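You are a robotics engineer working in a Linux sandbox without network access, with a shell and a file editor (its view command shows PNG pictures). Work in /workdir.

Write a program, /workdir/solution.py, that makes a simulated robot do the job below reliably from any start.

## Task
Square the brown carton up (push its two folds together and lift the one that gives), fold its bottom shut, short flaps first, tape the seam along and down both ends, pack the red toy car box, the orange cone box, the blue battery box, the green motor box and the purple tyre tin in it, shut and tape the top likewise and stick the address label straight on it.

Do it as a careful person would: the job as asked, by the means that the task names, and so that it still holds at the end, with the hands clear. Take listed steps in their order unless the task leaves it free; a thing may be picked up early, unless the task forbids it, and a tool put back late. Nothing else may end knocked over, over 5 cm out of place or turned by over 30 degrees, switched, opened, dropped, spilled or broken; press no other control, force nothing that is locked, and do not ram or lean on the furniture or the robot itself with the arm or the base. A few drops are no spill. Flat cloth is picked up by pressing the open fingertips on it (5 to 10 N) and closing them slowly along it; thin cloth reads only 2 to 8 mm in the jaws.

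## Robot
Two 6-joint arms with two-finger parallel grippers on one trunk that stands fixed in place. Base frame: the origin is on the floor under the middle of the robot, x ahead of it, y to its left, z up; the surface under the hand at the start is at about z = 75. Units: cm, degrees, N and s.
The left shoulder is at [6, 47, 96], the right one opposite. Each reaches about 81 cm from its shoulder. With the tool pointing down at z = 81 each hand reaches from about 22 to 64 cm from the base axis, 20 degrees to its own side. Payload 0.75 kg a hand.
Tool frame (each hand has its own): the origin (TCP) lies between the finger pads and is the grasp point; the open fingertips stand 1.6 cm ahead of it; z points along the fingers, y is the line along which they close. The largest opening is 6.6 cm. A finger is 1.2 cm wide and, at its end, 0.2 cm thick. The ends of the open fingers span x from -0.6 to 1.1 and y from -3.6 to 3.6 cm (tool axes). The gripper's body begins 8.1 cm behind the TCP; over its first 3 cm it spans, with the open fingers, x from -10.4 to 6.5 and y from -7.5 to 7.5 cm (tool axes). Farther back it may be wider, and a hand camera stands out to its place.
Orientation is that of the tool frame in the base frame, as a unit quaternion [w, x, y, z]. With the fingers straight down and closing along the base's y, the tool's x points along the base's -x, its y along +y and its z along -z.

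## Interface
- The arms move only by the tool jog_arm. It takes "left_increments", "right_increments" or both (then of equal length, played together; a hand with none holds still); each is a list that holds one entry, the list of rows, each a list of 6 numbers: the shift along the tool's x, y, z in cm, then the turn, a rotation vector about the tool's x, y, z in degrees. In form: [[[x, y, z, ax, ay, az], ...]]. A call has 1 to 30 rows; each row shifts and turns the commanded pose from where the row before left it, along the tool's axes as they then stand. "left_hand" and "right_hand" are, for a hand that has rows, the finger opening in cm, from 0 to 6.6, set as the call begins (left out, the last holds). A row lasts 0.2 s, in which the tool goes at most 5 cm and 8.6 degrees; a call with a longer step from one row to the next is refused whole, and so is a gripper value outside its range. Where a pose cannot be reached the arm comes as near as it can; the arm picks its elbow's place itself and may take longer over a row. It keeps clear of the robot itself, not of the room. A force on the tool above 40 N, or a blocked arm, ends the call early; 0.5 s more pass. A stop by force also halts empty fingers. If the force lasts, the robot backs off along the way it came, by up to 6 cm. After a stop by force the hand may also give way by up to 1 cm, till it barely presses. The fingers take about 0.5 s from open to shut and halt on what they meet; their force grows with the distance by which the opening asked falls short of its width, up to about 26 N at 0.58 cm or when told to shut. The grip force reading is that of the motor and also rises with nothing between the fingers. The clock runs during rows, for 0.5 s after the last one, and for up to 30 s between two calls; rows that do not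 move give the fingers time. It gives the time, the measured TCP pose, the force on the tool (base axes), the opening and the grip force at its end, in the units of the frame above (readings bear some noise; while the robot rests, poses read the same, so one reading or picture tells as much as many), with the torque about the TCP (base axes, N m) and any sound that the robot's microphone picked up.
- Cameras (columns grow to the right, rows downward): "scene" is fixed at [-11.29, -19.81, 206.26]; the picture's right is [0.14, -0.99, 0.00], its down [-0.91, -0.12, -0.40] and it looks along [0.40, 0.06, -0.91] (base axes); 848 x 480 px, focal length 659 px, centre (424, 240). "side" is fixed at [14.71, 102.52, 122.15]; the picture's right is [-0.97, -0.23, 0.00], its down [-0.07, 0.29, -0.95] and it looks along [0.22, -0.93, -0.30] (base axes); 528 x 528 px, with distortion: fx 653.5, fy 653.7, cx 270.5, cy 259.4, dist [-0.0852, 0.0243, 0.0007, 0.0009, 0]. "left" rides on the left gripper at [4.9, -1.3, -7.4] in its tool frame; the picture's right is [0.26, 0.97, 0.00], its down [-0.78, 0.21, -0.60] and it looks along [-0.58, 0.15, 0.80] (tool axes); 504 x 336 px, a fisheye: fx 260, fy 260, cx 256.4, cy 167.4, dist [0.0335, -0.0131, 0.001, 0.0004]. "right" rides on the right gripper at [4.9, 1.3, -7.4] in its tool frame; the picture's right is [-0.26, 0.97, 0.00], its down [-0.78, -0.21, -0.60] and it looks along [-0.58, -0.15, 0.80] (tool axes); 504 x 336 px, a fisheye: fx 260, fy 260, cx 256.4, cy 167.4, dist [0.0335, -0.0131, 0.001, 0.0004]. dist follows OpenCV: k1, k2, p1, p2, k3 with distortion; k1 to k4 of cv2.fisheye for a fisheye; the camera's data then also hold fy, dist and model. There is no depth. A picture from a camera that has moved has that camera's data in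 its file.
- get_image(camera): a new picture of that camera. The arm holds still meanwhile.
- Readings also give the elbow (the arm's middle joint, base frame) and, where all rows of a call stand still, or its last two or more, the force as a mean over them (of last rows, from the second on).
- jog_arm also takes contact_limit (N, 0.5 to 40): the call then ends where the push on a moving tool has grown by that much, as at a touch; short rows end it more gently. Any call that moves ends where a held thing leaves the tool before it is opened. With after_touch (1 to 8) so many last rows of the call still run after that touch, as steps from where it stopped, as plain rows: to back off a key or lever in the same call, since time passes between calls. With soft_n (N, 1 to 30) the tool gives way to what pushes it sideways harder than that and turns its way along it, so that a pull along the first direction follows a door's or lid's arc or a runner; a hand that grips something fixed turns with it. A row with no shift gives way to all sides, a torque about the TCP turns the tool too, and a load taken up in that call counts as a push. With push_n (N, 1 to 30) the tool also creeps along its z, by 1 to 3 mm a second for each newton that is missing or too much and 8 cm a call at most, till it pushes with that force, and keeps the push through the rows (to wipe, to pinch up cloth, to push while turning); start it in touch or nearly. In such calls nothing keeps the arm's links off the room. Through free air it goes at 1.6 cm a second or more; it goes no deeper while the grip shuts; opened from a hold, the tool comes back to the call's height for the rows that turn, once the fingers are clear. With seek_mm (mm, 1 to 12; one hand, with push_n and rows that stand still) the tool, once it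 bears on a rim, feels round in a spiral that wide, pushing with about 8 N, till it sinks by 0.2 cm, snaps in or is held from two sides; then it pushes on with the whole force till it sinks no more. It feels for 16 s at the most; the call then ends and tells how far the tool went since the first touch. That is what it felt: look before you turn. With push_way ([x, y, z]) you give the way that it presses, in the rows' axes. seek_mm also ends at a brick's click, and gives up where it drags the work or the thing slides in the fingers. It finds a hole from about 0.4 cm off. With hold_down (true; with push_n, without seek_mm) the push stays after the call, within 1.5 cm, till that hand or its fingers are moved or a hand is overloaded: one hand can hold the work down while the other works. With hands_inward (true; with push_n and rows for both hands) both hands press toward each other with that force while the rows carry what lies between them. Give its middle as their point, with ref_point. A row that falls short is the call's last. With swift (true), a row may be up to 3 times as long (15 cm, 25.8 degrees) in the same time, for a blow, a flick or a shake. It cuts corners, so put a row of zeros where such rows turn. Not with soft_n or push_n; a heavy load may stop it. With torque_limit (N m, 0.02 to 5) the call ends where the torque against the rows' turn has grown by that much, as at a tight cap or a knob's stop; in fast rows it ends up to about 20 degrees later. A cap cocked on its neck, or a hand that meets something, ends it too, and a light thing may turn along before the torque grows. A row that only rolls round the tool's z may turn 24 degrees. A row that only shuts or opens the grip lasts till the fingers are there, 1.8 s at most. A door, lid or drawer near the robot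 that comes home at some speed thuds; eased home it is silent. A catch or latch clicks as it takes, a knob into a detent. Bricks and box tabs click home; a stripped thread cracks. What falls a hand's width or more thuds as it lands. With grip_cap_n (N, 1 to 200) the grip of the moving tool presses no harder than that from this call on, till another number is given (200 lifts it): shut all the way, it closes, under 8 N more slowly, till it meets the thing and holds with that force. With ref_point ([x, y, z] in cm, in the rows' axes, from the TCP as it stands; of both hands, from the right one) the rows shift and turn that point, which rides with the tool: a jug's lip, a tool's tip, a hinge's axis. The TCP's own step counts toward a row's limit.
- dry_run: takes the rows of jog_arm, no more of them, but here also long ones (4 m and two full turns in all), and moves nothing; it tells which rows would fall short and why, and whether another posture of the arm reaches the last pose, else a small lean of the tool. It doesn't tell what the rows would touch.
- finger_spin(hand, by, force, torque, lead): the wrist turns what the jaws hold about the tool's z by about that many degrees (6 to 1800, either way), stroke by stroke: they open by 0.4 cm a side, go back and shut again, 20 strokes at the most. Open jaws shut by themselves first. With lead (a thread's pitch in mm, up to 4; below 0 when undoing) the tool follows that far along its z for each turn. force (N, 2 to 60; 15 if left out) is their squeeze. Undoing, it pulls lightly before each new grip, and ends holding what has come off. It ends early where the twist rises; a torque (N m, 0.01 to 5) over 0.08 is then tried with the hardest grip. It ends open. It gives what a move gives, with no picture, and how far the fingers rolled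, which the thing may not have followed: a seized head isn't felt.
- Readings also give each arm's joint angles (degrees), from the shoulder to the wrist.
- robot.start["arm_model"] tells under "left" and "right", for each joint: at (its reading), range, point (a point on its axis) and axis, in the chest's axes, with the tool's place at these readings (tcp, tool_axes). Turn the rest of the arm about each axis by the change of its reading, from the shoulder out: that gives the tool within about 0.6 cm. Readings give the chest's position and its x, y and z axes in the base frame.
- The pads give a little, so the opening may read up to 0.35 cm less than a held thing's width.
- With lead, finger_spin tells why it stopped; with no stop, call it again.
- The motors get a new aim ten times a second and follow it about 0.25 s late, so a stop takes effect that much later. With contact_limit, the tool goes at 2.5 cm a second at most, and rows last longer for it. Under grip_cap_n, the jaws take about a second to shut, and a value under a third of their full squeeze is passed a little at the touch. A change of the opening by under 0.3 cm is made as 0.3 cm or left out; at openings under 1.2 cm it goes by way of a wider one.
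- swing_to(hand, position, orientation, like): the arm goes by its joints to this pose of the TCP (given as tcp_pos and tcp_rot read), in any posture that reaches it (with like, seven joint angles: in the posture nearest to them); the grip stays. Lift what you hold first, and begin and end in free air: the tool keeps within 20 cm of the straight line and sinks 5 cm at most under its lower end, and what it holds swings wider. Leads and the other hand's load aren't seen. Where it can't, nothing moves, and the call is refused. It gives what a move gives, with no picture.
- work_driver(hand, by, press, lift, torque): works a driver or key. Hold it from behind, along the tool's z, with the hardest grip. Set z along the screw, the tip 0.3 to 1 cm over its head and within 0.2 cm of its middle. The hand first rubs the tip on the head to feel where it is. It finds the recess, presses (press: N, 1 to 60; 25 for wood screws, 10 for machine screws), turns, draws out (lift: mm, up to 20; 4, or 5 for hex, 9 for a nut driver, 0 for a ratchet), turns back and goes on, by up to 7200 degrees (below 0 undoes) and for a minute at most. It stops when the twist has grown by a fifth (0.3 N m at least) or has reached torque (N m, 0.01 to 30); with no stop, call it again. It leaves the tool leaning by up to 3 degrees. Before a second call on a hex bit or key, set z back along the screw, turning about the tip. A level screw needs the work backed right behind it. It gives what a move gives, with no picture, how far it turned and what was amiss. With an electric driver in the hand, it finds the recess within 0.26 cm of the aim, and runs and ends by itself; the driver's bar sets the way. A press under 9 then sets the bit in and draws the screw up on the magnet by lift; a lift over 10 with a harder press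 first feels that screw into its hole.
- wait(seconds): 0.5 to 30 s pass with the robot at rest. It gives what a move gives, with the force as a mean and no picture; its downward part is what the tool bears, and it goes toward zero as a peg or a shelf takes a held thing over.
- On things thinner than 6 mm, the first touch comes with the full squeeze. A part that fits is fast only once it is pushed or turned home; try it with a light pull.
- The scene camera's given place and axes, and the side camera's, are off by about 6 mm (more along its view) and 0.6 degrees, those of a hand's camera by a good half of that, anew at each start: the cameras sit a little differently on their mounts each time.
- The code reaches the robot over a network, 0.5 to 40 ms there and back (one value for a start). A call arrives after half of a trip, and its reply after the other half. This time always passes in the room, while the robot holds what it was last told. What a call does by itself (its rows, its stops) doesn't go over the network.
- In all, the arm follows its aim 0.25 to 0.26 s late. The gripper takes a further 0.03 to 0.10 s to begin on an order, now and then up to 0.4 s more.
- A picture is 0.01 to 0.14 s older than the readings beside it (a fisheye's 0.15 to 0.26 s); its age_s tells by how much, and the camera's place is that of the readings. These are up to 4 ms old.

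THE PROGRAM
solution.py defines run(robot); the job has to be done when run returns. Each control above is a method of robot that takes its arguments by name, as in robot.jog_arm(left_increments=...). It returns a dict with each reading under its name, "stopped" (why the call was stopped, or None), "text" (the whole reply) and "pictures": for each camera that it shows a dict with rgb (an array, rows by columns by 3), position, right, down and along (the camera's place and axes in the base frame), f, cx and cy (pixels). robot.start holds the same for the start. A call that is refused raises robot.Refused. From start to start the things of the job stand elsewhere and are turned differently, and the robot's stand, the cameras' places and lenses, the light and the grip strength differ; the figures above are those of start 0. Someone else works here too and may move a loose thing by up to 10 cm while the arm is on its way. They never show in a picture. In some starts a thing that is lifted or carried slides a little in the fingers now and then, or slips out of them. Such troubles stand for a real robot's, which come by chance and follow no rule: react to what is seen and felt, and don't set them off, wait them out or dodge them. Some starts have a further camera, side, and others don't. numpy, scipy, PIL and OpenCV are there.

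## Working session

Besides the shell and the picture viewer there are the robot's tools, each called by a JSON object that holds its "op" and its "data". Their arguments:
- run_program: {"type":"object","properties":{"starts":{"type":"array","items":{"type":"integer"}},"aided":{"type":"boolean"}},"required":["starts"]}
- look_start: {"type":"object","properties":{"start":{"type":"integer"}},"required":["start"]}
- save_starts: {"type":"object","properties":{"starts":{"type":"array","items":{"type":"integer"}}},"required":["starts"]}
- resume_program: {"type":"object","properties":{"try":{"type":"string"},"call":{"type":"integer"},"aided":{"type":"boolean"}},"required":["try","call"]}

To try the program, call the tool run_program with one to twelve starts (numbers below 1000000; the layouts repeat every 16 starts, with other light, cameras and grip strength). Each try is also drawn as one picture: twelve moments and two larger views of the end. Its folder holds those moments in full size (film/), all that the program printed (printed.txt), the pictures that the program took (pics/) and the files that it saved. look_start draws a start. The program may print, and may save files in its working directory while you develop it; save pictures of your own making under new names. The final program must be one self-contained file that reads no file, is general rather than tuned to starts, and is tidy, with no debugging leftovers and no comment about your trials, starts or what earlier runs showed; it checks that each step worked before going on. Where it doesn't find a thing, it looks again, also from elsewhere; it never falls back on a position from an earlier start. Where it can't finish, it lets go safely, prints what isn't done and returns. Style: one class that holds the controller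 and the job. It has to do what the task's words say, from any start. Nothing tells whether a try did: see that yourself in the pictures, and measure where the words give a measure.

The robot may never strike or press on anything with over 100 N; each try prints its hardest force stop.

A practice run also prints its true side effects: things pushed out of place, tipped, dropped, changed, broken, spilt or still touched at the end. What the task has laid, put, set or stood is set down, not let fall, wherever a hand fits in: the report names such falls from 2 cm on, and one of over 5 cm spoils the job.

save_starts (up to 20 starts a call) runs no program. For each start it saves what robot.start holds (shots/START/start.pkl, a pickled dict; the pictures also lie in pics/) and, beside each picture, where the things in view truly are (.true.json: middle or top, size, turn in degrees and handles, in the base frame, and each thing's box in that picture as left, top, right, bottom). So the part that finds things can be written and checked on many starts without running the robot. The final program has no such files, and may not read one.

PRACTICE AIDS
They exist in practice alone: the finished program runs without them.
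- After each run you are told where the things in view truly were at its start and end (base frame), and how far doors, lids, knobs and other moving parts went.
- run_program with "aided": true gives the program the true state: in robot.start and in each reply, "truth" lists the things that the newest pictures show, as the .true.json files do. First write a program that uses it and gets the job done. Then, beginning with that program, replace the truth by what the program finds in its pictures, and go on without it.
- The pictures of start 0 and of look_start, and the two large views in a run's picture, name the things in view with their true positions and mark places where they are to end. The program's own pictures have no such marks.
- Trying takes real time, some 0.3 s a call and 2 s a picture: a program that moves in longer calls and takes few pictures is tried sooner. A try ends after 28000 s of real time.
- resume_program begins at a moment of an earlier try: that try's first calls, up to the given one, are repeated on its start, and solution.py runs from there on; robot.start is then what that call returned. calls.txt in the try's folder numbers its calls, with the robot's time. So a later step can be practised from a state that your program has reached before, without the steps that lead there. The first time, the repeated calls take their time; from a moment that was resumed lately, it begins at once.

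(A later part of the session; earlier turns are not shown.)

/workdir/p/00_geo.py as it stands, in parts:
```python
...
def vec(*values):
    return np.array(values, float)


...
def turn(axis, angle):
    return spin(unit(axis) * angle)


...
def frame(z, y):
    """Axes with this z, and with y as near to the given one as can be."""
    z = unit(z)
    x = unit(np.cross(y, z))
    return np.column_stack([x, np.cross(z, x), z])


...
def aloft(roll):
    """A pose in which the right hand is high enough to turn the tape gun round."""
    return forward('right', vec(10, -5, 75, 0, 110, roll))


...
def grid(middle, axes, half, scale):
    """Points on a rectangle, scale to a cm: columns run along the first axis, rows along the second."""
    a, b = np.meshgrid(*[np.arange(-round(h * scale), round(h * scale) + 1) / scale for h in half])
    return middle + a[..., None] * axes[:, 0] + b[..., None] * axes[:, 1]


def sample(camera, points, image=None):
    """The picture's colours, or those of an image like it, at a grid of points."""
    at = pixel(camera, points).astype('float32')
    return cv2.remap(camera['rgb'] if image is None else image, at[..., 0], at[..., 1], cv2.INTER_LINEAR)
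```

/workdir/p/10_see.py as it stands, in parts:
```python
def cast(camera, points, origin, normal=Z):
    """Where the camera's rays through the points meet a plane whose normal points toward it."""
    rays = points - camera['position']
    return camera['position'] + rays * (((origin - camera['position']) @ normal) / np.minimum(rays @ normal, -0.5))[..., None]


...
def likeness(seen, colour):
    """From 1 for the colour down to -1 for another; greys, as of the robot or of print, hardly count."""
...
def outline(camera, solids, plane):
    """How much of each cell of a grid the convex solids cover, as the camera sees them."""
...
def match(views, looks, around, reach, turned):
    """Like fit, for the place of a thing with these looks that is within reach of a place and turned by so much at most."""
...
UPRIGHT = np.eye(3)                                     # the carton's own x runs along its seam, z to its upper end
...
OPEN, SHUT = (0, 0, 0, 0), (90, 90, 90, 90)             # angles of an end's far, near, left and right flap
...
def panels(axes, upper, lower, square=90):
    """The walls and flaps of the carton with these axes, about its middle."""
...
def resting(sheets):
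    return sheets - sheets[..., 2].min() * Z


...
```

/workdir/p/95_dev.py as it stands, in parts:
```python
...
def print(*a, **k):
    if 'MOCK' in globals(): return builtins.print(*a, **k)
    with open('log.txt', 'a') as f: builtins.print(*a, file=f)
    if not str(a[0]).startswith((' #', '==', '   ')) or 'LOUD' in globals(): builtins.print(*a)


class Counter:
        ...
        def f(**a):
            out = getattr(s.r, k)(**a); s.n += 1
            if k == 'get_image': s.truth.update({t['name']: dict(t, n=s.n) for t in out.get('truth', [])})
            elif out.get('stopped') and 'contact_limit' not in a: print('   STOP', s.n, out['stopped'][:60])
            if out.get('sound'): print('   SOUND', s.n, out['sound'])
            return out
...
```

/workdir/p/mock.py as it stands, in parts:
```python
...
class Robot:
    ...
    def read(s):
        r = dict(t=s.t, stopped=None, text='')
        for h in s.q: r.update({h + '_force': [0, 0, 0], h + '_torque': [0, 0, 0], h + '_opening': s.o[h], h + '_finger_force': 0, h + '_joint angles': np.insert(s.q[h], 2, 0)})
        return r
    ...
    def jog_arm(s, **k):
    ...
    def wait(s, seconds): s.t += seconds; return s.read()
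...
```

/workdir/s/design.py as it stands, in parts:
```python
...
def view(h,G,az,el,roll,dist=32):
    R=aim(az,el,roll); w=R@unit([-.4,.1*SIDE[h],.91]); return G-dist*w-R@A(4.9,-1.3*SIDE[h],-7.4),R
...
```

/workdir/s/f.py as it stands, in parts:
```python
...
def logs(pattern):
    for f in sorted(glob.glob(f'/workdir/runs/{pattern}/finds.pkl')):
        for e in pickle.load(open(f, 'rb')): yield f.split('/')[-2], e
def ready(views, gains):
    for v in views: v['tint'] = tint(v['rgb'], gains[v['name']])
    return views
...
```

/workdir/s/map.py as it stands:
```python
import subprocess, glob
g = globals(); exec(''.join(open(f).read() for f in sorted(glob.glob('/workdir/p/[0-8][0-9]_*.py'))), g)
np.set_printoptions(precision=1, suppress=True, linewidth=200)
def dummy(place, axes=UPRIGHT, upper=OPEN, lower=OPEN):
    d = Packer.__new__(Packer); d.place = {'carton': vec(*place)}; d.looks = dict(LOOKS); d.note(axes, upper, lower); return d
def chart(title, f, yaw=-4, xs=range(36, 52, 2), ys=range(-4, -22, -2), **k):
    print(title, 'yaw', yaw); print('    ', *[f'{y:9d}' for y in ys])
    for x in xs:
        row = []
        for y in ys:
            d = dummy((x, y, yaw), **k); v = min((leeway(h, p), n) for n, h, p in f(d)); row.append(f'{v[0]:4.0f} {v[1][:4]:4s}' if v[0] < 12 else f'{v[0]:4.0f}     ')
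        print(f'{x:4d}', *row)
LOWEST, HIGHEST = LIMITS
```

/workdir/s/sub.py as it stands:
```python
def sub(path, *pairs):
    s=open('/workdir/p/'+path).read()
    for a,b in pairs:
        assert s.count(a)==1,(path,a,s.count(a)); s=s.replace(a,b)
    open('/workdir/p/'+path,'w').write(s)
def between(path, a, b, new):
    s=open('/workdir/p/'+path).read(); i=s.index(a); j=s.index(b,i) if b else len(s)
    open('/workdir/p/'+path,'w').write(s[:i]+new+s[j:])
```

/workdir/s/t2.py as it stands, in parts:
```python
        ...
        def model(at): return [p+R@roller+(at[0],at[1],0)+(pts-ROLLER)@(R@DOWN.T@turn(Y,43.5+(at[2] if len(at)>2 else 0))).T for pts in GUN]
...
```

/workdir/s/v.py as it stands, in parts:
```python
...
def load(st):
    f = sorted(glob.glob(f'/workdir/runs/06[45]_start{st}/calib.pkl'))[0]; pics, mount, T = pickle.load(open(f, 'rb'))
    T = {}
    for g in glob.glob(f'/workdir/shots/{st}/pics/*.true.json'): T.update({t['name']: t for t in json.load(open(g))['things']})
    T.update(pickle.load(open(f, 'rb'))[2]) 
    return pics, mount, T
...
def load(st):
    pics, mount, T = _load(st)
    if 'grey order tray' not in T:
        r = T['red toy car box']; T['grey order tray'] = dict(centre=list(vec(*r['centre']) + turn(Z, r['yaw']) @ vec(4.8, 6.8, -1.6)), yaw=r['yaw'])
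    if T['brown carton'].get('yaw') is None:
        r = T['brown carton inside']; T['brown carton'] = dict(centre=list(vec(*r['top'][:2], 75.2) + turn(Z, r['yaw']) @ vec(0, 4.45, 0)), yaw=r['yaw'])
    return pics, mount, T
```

```bash
cd /workdir && sed -n '45,63p' runs/089_start4/calls.txt | tr '\n' ';'; echo; sed -n '41,76p' runs/089_start5/calls.txt | tr '\n' ';'; echo; python - <<'E'
exec(open('/workdir/s/f.py').read())
print(aloft(0)[0], aloft(0)[1][:,2])
for s in range(8):
    st=pickle.load(open(sorted(glob.glob(f'runs/089_start{s}/state_*.pkl'),key=lambda p:int(p.split('_')[-1][:-4]))[0],'rb'))
    print(s,{k:np.round(v) for k,v in st['place'].items() if k in('table','tray','tape gun','label')})
E
cat p/mock.py p/mockpatch.py
```

```text
45 96.6 s jog_arm;46 96.6 s get_image;47 97.7 s wait;48 97.7 s get_image;49 102.4 s jog_arm;50 104.1 s jog_arm;51 106.9 s jog_arm;52 108.6 s jog_arm;53 112.4 s jog_arm;54 112.4 s get_image;55 113.5 s wait;56 113.5 s get_image;57 120.7 s jog_arm;58 121.8 s jog_arm;59 123.4 s jog_arm;60 124.9 s jog_arm;61 126.0 s jog_arm;62 127.5 s wait;63 129.1 s jog_arm;
41 86.8 s jog_arm;42 86.8 s get_image;43 87.8 s wait;44 87.8 s get_image;45 92.0 s jog_arm;46 93.7 s jog_arm;47 96.5 s jog_arm;48 98.2 s jog_arm;49 101.7 s jog_arm;50 101.7 s get_image;51 102.8 s wait;52 102.8 s get_image;53 109.6 s jog_arm;54 110.8 s jog_arm;55 112.3 s jog_arm;56 113.8 s jog_arm;57 114.9 s jog_arm;58 116.4 s wait;59 117.9 s jog_arm;60 119.2 s jog_arm;61 125.4 s jog_arm;62 126.6 s jog_arm;63 130.1 s jog_arm;64 130.1 s get_image;65 131.2 s wait;66 131.2 s get_image;67 135.6 s jog_arm;68 137.3 s jog_arm;69 139.0 s jog_arm;70 140.8 s jog_arm;71 144.3 s jog_arm;72 144.3 s get_image;73 145.3 s wait;74 145.3 s get_image;75 152.2 s jog_arm;76 153.3 s jog_arm;
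[ 37.  -41.5 116.7] [ 0. -0. -1.]
0 {'table': array([23.,  0.,  0.]), 'label': array([62.,  3., -4.]), 'tape gun': array([ 47., -50.,  -7.]), 'tray': array([39.,  9., -0.])}
1 {'table': array([28.,  0.,  0.]), 'label': array([65., 18., -4.]), 'tape gun': array([ 57., -40.,  -7.]), 'tray': array([45., 24., -0.])}
2 {'table': array([19.,  0.,  0.]), 'label': array([54., 16., -0.]), 'tape gun': array([ 45., -37.,   6.]), 'tray': array([35., 24., -0.])}
3 {'table': array([24.,  0.,  0.]), 'label': array([60., 13.,  8.]), 'tape gun': array([ 50., -41.,  13.]), 'tray': array([40., 20.,  0.])}
4 {'table': array([24.,  0.,  0.]), 'label': array([62., 13., -7.]), 'tape gun': array([ 50., -41.,  24.]), 'tray': array([36., 26., 91.])}
5 {'table': array([28.,  0.,  0.]), 'label': array([63.,  7., -1.]), 'tape gun': array([ 52., -46.,   1.]), 'tray': array([44., 14.,  0.])}
6 {'table': array([24.,  0.,  0.]), 'label': array([58., 14., -2.]), 'tape gun': array([ 48., -44.,  -8.]), 'tray': array([40., 20., -0.])}
7 {'table': array([23.,  0.,  0.]), 'label': array([61., 19., -6.]), 'tape gun': array([ 51., -40.,  -7.]), 'tray': array([38., 24., 81.])}
"""mock.py [-v] [starts]: ideal kinematics, no world; per stage: least joint leeway, arm gap, room to things"""
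import pickle, sys, os, collections
from scipy.spatial import cKDTree
import numpy as np
class Robot:
    def __init__(s, start, g):
        s.g = g; s.Refused = OSError; s.st = start; s.start = pickle.load(open(f'/workdir/shots/{start % 16}/start.pkl', 'rb')); s.t = 0; s.stage = ''
        s.q = {h: np.delete(g['vec'](*s.start[h + '_joint angles']), 2) for h in g['SIDE']}
        s.c = {h: g['forward'](h, s.q[h] + g['lead'](h, s.q[h], 0)) for h in s.q}; s.o = {h: 6.6 for h in s.q}; s.w = {h: 0 for h in s.q}
        s.worst = collections.defaultdict(lambda: dict(lim=(99,), arms=(99,), room=(99,), speed=(99,)))
    def prepare(s, d):
        s.d = d; d.place.update(pickle.load(open('/workdir/s/places.pkl', 'rb'))[s.st % 16]); s.stage = 'park'; d.park()
    def read(s):
        r = dict(t=s.t, stopped=None, text='')
        for h in s.q: r.update({h + '_force': [0, 0, 0], h + '_torque': [0, 0, 0], h + '_opening': s.o[h], h + '_finger_force': 0, h + '_joint angles': np.insert(s.q[h], 2, 0)})
        return r
    def note(s, k, v, *a):
        if v < s.worst[s.stage][k][0]: s.worst[s.stage][k] = (round(float(v), 1), *a)
    def pts(s, h):
        pose, J, _ = s.g['links'](h, s.q[h]); return np.vstack([s.g['hand_points'](pose, s.o[h]), s.d.load[h] @ pose[1].T + pose[0]]), np.vstack([np.linspace(J[1], J[2], 12), np.linspace(J[2], J[3], 12)])
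    def jog_arm(s, **k):
        g = s.g; n = max(len(k.get(h + '_increments', [[]])[0]) for h in s.q); assert 1 <= n <= 30
        for h in s.q: s.o[h] = k.get(h + '_hand', s.o[h])
        ln = next(f.f_lineno for f in iter(lambda f=[sys._getframe()]: f.__setitem__(0, f[0].f_back) or f[0], None) if f.f_code.co_name not in ('f', 'send', 'go', 'move', 'travel', 'grip', 'touch', 'put', 'park', 'stand_back', '_touch', '<lambda>'))
        for i in range(n if 'contact_limit' not in k else (n + 1) // 2):
            for h in s.q:
                if h + '_increments' not in k: continue
                r = np.array(k[h + '_increments'][0][i]); assert np.linalg.norm(r[:3]) <= 5 and np.linalg.norm(r[3:]) <= 8.6
                p, R = s.c[h]; s.c[h] = (p + R @ r[:3], R @ g['spin'](r[3:])); q = g['inverse'](h, s.c[h])
                if q is None: s.note('lim', -99, h[0], ln); continue
                q0 = s.q[h]; s.w[h] = np.clip(s.w[h] + (q - g['lead'](h, q, s.w[h]) - s.q[h]) / .1, -1, 1); s.q[h] = q - g['lead'](h, q, s.w[h])
                qq = q.copy(); qq[4] = abs(q[4]); m = np.minimum(qq - g['LIMITS'][0], g['LIMITS'][1] - qq); s.note('lim', m.min(), h[0], int(m.argmin()), ln); s.note('speed', -np.abs(s.q[h] - q0).max(), h[0], ln)
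                if i % 2 == 0 or i == n - 1:
                    P, A = s.pts(h); P = P[np.linalg.norm(P - s.c[h][0], axis=1) > 5.5]
                    ign = ['carton'] + getattr(s.d, 'handled', []); v = min(s.d.room(P, *ign), P[:, 2].min() - 75, s.d.room(A[6:], *ign) - 3)
                    if v < s.worst[s.stage]['room'][0]: s.note('room', v, h[0], ln, min([(P[:, 2].min() - 75, 'top')] + [(min(s.d.room(P, *(set(s.d.place) - {n})), s.d.room(A[6:], *(set(s.d.place) - {n})) - 3), n[:4]) for n in s.d.place if n not in ign])[1])
            if i % 2 == 0 or i == n - 1:
                a, b = [s.pts(h) for h in s.q]
                s.note('arms', min(cKDTree(a[0]).query(b[0])[0].min(), cKDTree(a[0]).query(b[1])[0].min() - 3.5, cKDTree(b[0]).query(a[1])[0].min() - 3.5), ln)
        s.t += .2 * n + .5; r = s.read(); r['stopped'] = 'touch' if 'contact_limit' in k else None; return r
    def swing_to(s, hand, position, orientation, like):
        g = s.g; s.q[hand] = np.delete(like, 2); s.c[hand] = (np.array(position), g['Rotation'].from_quat(np.roll(orientation, -1)).as_matrix()); return s.read()
    def get_image(s, camera): return dict(pictures={camera: dict(s.start['pictures'][camera], rgb=np.zeros((8, 8, 3)))})
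    def wait(s, seconds): s.t += seconds; return s.read()
def one(st):
    g = {'MOCK': 1}; exec(compile(open('/workdir/solution.py').read(), 'solution', 'exec'), g); exec(open('/workdir/p/mockpatch.py').read(), g)
    g['print'] = lambda *a, **k: print(st, *a, flush=True); r = Robot(st, g); g['run'](r); return dict(r.worst), r.t
if __name__ == '__main__':
    from multiprocessing import Pool
    os.chdir('/tmp'); sts = list(map(int, sys.argv[1:] or range(16))); R = Pool(2).map(one, sts)
    for stage in list(dict.fromkeys(k for w, _ in R for k in w))[-int(os.environ.get('N', 0)):]:
        print(f'{stage:14s}', *[f"{k}={min((w[stage][k], st) for (w, _), st in zip(R, sts) if stage in w)}".replace("'", '').replace(' ', '') for k in ('lim', 'arms', 'room', 'speed')])
    print('time', round(max(t for _, t in R)))
def _touch(s, hand, pose, way=-Z, most=3, needed=True, firm=.5):
    s.move(**{hand: pose if firm == .5 else shifted(pose, 4.6 * way)}); return 0
Packer.touch = _touch
_mr = Packer.make_room
def _make_room(s):
    import sys
    def find(name, *a, **k):
        b = sys._getframe(1).f_locals.get('best')
        if name == 'carton' and b is not None: s.place[name] = b
    s.seek = find; _mr(s); del s.seek
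Packer.make_room = _make_room

_lag = Packer.lag
def _lag2(s, hand):
    import sys
    if sys._getframe(1).f_code.co_name == 'tip_forward': return vec(0, .6 * SIDE[hand], 0) * (sys._getframe(1).f_locals['gap'] < -.5)
    return vec(0, -1, 0) if sys._getframe(1).f_code.co_name == 'raise_fold' else _lag(s, hand)
Packer.lag = _lag2
_tip = Packer.tip
def _tip2(s, hand, across=0.0):
    import sys
    p = _tip(s, hand, across)
    return p - 2 * Y if sys._getframe(1).f_code.co_name == 'span' and hand == 'right' and p[2] > 80 else p
Packer.tip = _tip2
Packer.find_carton = lambda s: (s.stand_back(), 90)[1]
Packer.confirm = lambda s, n: 0
Packer.taped = lambda s, *a: True
Packer.sight_gun = lambda s: 0
_pick = Packer.pick
def _pick2(s, name, *a):
    s.handled = list(GOODS) + ['tray']; return _pick(s, name, *a)
Packer.pick = _pick2
def _opening(s, hand):
    import sys
    n = sys._getframe(1).f_code.co_name
    return .25 if n == 'carry' else 3.5 if n in ('holds', 'put') else s.last[hand + '_opening']
Packer.opening = _opening
Packer.sight_label = lambda s, place, *a: place
```

```bash
cd /workdir && cp -r p p_089 && cat > solution.py <<'E'
def run(robot):
    print({k: v for k, v in robot.start.items() if k.startswith('right') or k in ('stopped',)})
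    r = robot.wait(seconds=0.5)
    print({k: v for k, v in r.items() if k.startswith('right')})
    r = robot.jog_arm(right_increments=[[[0, 0, 0.5, 0, 0, 0]]])
    print({k: v for k, v in r.items() if k.startswith('right') or k in ('stopped',)})
E
```

```text
(no output)
```

{"op": "resume_program", "data": {"try": "089_start4", "call": 60}}

```text
start 4: the program ran to its end; ended at 127 s after 2 calls; force stops 1, the hardest at 41 N; side effects: none; picture: runs/090_start4/film.png
truly, at the start (base frame, cm): brown carton middle [38.5, -1.5, 75.2], turned -79.0 degrees; red toy car box middle [41.1, 32.6, 77.2], turned -179.0 degrees; brown carton inside top [34.1, -2.3, 82.8], turned -79.0 degrees; orange cone box middle [41.6, 25.2, 77.0], turned -179.0 degrees; blue battery box middle [38.5, 18.2, 77.2], turned -179.0 degrees; green motor box middle [30.4, 24.0, 76.9], turned -179.0 degrees; purple tyre tin middle [29.9, 32.0, 77.2], turned -179.0 degrees; address label middle [62.0, 12.8, 82.5], turned -97.0 degrees; brown carton left wall middle [37.8, 2.0, 75.8], turned to 2.0 degrees (shut 90.0, open 0.0); brown carton left bottom flap middle [29.5, 0.4, 75.8], turned to 0.0 degrees (shut 90.0, open 0.0); grey order tray middle [36.4, 25.7, 75.6], turned -179.0 degrees; brown carton front bottom flap middle [29.8, -3.2, 75.2], turned to 0.0 degrees (shut 90.0, open 0.0); brown carton left top flap middle [46.1, 3.6, 75.8], turned to 0.0 degrees (shut 90.0, open 0.0); brown carton back wall middle [41.3, -16.2, 76.1], turned to 178.0 degrees (shut 90.0, open 0.0); brown carton front top flap middle [47.2, 0.2, 75.2], turned to 0.0 degrees (shut 90.0, open 0.0); brown carton back bottom flap middle [32.6, -17.9, 76.1], turned to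 0.0 degrees (shut 90.0, open 0.0)
truly, at the end (base frame, cm): brown carton middle [42.7, -5.9, 75.2], turned -91.0 degrees; red toy car box middle [41.1, 32.6, 77.2], turned -179.0 degrees; brown carton inside top [38.3, -5.8, 82.8], turned -91.0 degrees; orange cone box middle [41.6, 25.2, 77.0], turned -179.0 degrees; blue battery box middle [38.5, 18.2, 77.2], turned -179.0 degrees; green motor box middle [30.4, 24.0, 76.9], turned -179.0 degrees; purple tyre tin middle [29.9, 32.0, 77.2], turned -179.0 degrees; address label middle [62.0, 12.8, 82.5], turned -97.0 degrees; brown carton right wall middle [42.5, -24.4, 75.4], turned to 2.0 degrees (shut 90.0, open 0.0); brown carton right bottom flap middle [34.0, -24.3, 75.4], turned to 0.1 degrees (shut 90.0, open 0.0); brown carton back wall middle [42.6, -20.9, 76.1], turned to 178.0 degrees (shut 90.0, open 0.0); brown carton left wall middle [42.8, -2.4, 75.8], turned to 2.0 degrees (shut 90.0, open 0.0); brown carton left bottom flap middle [34.3, -2.3, 75.8], turned to 0.0 degrees (shut 90.0, open 0.0); brown carton back bottom flap middle [33.7, -20.8, 76.1], turned to 0.0 degrees (shut 90.0, open 0.0); brown carton right top flap middle [51.0, -24.5, 75.4], turned to -0.0 degrees (shut 90.0, open 0.0); brown carton front bottom flap middle [33.8, -5.8, 75.2], turned to 0.1 degrees (shut 90.0, open 0.0)
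truly, parts that move: brown carton left wall turns from 90 (shut) to 0 (open) degrees: 2 at the start, 2 to 2 on the way, 2 at the end; brown carton left bottom flap turns from 90 (shut) to 0 (open) degrees: 0 at the start, 0 to 0 on the way, 0 at the end; brown carton front bottom flap turns from 90 (shut) to 0 (open) degrees: 0 at the start, 0 to 0.1 on the way, 0.1 at the end; brown carton left top flap turns from 90 (shut) to 0 (open) degrees: 0 at the start, 0 to 0 on the way, 0 at the end; brown carton back wall turns from 90 (shut) to 0 (open) degrees: 178 at the start, 178 to 178 on the way, 178 at the end; brown carton front top flap turns from 90 (shut) to 0 (open) degrees: 0 at the start, 0 to 0 on the way, 0 at the end; brown carton back bottom flap turns from 90 (shut) to 0 (open) degrees: 0 at the start, 0 to 0 on the way, 0 at the end; brown carton right bottom flap turns from 90 (shut) to 0 (open) degrees: -0 at the start, -0 to 0.1 on the way, 0.1 at the end
{'stopped': None, 'right_tcp_pos': [39.68, -30.59, 77.27], 'right_tcp_rot': [0.002, 0.004, 0.993, 0.117], 'right_force': [-10.8, -7.1, 24.1], 'right_torque': [-0.87, 0.52, -0.21], 'right_opening': 6.59, 'right_finger_force': 0.1, 'right_joint angles': [19.3, 24.4, 0.0, 119.3, 22.9, 33.7, 0.9], 'right_elbow': [22.8, -41.1, 120.9], "right joints allow a turn about the tool's z of": [170.0, -170.0]}
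{'right_tcp_pos': [39.68, -30.6, 77.26], 'right_tcp_rot': [0.002, 0.004, 0.993, 0.117], 'right_force': [-10.3, -7.5, 26.6], 'right_mean force': [-10.58, -7.22, 26.2], 'right_torque': [-1.01, 0.51, -0.15], 'right_opening': 6.59, 'right_finger_force': 0.1, 'right_joint angles': [19.3, 24.4, 0.0, 119.3, 23.0, 33.7, 0.9], 'right_elbow': [22.8, -41.1, 120.9]}
{'stopped': 'stopped in row 1 (right hand): the force on the tool passed its limit at 41 N (the readings are from after the stop); the commanded pose is now the measured one', 'right_tcp_pos': [39.68, -30.6, 77.29], 'right_tcp_rot': [0.002, 0.007, 0.993, 0.117], 'right_force': [-2.3, -2.1, 10.6], 'right_torque': [-0.52, -0.06, -0.15], 'right_opening': 6.59, 'right_finger_force': 0.1, 'right_joint angles': [19.3, 24.3, 0.0, 119.3, 23.0, 33.8, 1.1], 'right_elbow': [22.8, -41.1, 120.9], "right joints allow a turn about the tool's z of": [170.0, -170.0]}
```

```bash
cd /workdir && cat s/sub.py && python - <<'E'
exec(open('s/sub.py').read())
between('p/10_see.py','def fit(','def match(','''def facing(views, colour, solids, scale):
    """For each view a grid through the solids that faces its camera, and the likeness to the colour on it."""
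    points = np.vstack(solids)
    middle = (points.min(0) + points.max(0)) / 2
    for seen in views:
        axes = frame(seen['position'] - middle, seen['axes'][:, 1])
        flat = (cast(seen, points, middle, axes[:, 2]) - middle) @ axes
        plane = grid(middle, axes, np.minimum(np.abs(flat).max(0)[:2] + 4, 45), scale)
        yield seen, plane, sample(seen, plane, likeness(seen, colour))


def agreement(views, colour, solids, scale=6):
    """A score in square cm for the solids' outline covering the colour, and the share of it that does in the best view."""
    masks = [(outline(seen, solids, plane), weights) for seen, plane, weights in facing(views, colour, solids, scale)]
    return (sum(np.vdot(mask, weights) for mask, weights in masks) / scale ** 2,
            max(np.vdot(mask, weights > 0) / (max(np.vdot(mask, weights != 0), mask.sum() / 2) + 1) for mask, weights in masks))


def fit(views, colour, model, guess, steps, scale=6):
    """Adjusts the figures that shape and place a model's solids till they agree best; gives them, the score and the share."""
    layers = list(facing(views, colour, model(guess), scale))

    def cost(change):
        solids = model(guess + change * steps)
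        return 0.02 * change @ change - sum(np.vdot(outline(seen, solids, plane), weights)
                                            for seen, plane, weights in layers) / scale ** 2

    change = np.zeros(len(guess))
    for size in (1, -0.5, 0.25):
        simplex = change + size * np.vstack([0 * change, np.eye(len(change))])
        change = minimize(cost, change, method='Nelder-Mead',
                          options={'initial_simplex': simplex, 'xatol': 0.03, 'fatol': 1}).x
    return guess + change * steps, *agreement(views, colour, model(guess + change * steps))


''')
E
cat > s/t3.py <<'E'
exec(open('/workdir/s/f.py').read())
def true_place(T):
    c=T['brown carton']; yaw=(c['yaw']+90)%180-90; sq=next((t['now'] for n,t in T.items() if n.endswith('left wall') and 'now' in t),87)
    m=vec(*c['centre'][:2],0)-7.65*turn(Z,yaw)@Y; return vec(m[0],m[1],yaw),sq
last=None
for run,e in logs('089*'):
    if e[0]=='carton': last=e
    if e[0]=='say' and e[1] in('short flaps',):
        _,_,v,poses,gains,T=e; ready([v],gains); tp,sq=true_place(T); tp0,_=true_place(last[5])
        lower=OPEN if T['brown carton']['centre'][2]>85 else SHUT
        looks=('brown',list(resting(panels(UPRIGHT,(90,90,0,0),lower))))
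        t=time.time(); p,sc,sh=match([v],looks,last[1],3,10)
        print(run[-1],'moved',tp-tp0,'estimated',p-last[1],f'{sh:.2f} {time.time()-t:.1f}s')
E
python s/t3.py
```

```text
def sub(path, *pairs):
    s=open('/workdir/p/'+path).read()
    for a,b in pairs:
        assert s.count(a)==1,(path,a,s.count(a)); s=s.replace(a,b)
    open('/workdir/p/'+path,'w').write(s)
def between(path, a, b, new):
    s=open('/workdir/p/'+path).read(); i=s.index(a); j=s.index(b,i) if b else len(s)
    open('/workdir/p/'+path,'w').write(s[:i]+new+s[j:])
0 moved [-1.7  0.2 -6. ] estimated [-1.3  0.3 -4.4] 0.88 0.1s
0 moved [-0.1 -0.4 -1. ] estimated [-0.1 -0.5  3.4] 0.91 0.1s
1 moved [-1.4 -0.2 -3. ] estimated [-1.3 -0.3 -3. ] 0.88 0.1s
2 moved [-0.6 -0.2 -5. ] estimated [-0.1 -0.3 -2.5] 0.91 0.1s
3 moved [-1.2 -0.3 -3. ] estimated [-0.5 -0.3 -1.4] 0.78 0.1s
4 moved [-0.6 -0.3 -4. ] estimated [-0.3 -0.4 -2.2] 0.83 0.1s
4 moved [-0.7  0.1 -9. ] estimated [-0.8 -0.1 -9.8] 0.63 0.1s
5 moved [-1.2  0.1 -4. ] estimated [-0.8 -0.1 -2.7] 0.98 0.1s
5 moved [-0.8  0.  -7. ] estimated [-0.6  0.7 -6.6] 0.81 0.1s
6 moved [-0.9 -0.1 -5. ] estimated [ 0.5 -0.6 -4.7] 0.83 0.1s
6 moved [ -0.8   0.1 -10. ] estimated [ -0.8   0.  -10. ] 0.62 0.1s
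6 moved [-0.1 -0.1 -1. ] estimated [-0.1  0.  -1.1] 0.68 0.1s
7 moved [-2.1  0.4 -6. ] estimated [-1.7  0.3 -4.3] 0.85 0.1s
7 moved [-0.9  0.1 -9. ] estimated [-0.6 -0.2 -9.1] 0.68 0.1sTraceback (most recent call last):
  File "<stdin>", line 2, in <module>
  File "<string>", line 7, in between
FileNotFoundError: [Errno 2] No such file or directory: '/workdir/p/p/10_see.py'
```

```bash
cd /workdir; wc p/*.py; cat p/b; cat s/sub.py
```

```text
  221  1287  8628 p/00_geo.py
  220  1671 12193 p/10_see.py
  214  1440 12240 p/20_move.py
  109   712  6510 p/25_cal.py
  146   964  8507 p/30_square.py
   82   442  4226 p/33_carry.py
  106   737  6654 p/35_flaps.py
  148   886  8677 p/40_tape.py
  118   731  6416 p/45_pack.py
   70   438  4071 p/50_label.py
   42   182  1971 p/90_run.py
   82   651  5248 p/95_dev.py
   53   630  4769 p/mock.py
   38   209  1492 p/mockpatch.py
 1649 10980 91602 total
#!/bin/bash
# b [STEP] : build the dev solution
cd /workdir; cat p/[0-9][0-9]_*.py > solution.py; echo "VERBOSE = ${V:-1}" >> solution.py
[ -n "$1" ] && echo "STEP = $1" >> solution.py
python -m pyflakes solution.py 2>/dev/null | grep -v "STEP"; true
def sub(path, *pairs):
    s=open('/workdir/p/'+path).read()
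    for a,b in pairs:
        assert s.count(a)==1,(path,a,s.count(a)); s=s.replace(a,b)
    open('/workdir/p/'+path,'w').write(s)
def between(path, a, b, new):
    s=open('/workdir/p/'+path).read(); i=s.index(a); j=s.index(b,i) if b else len(s)
    open('/workdir/p/'+path,'w').write(s[:i]+new+s[j:])
```

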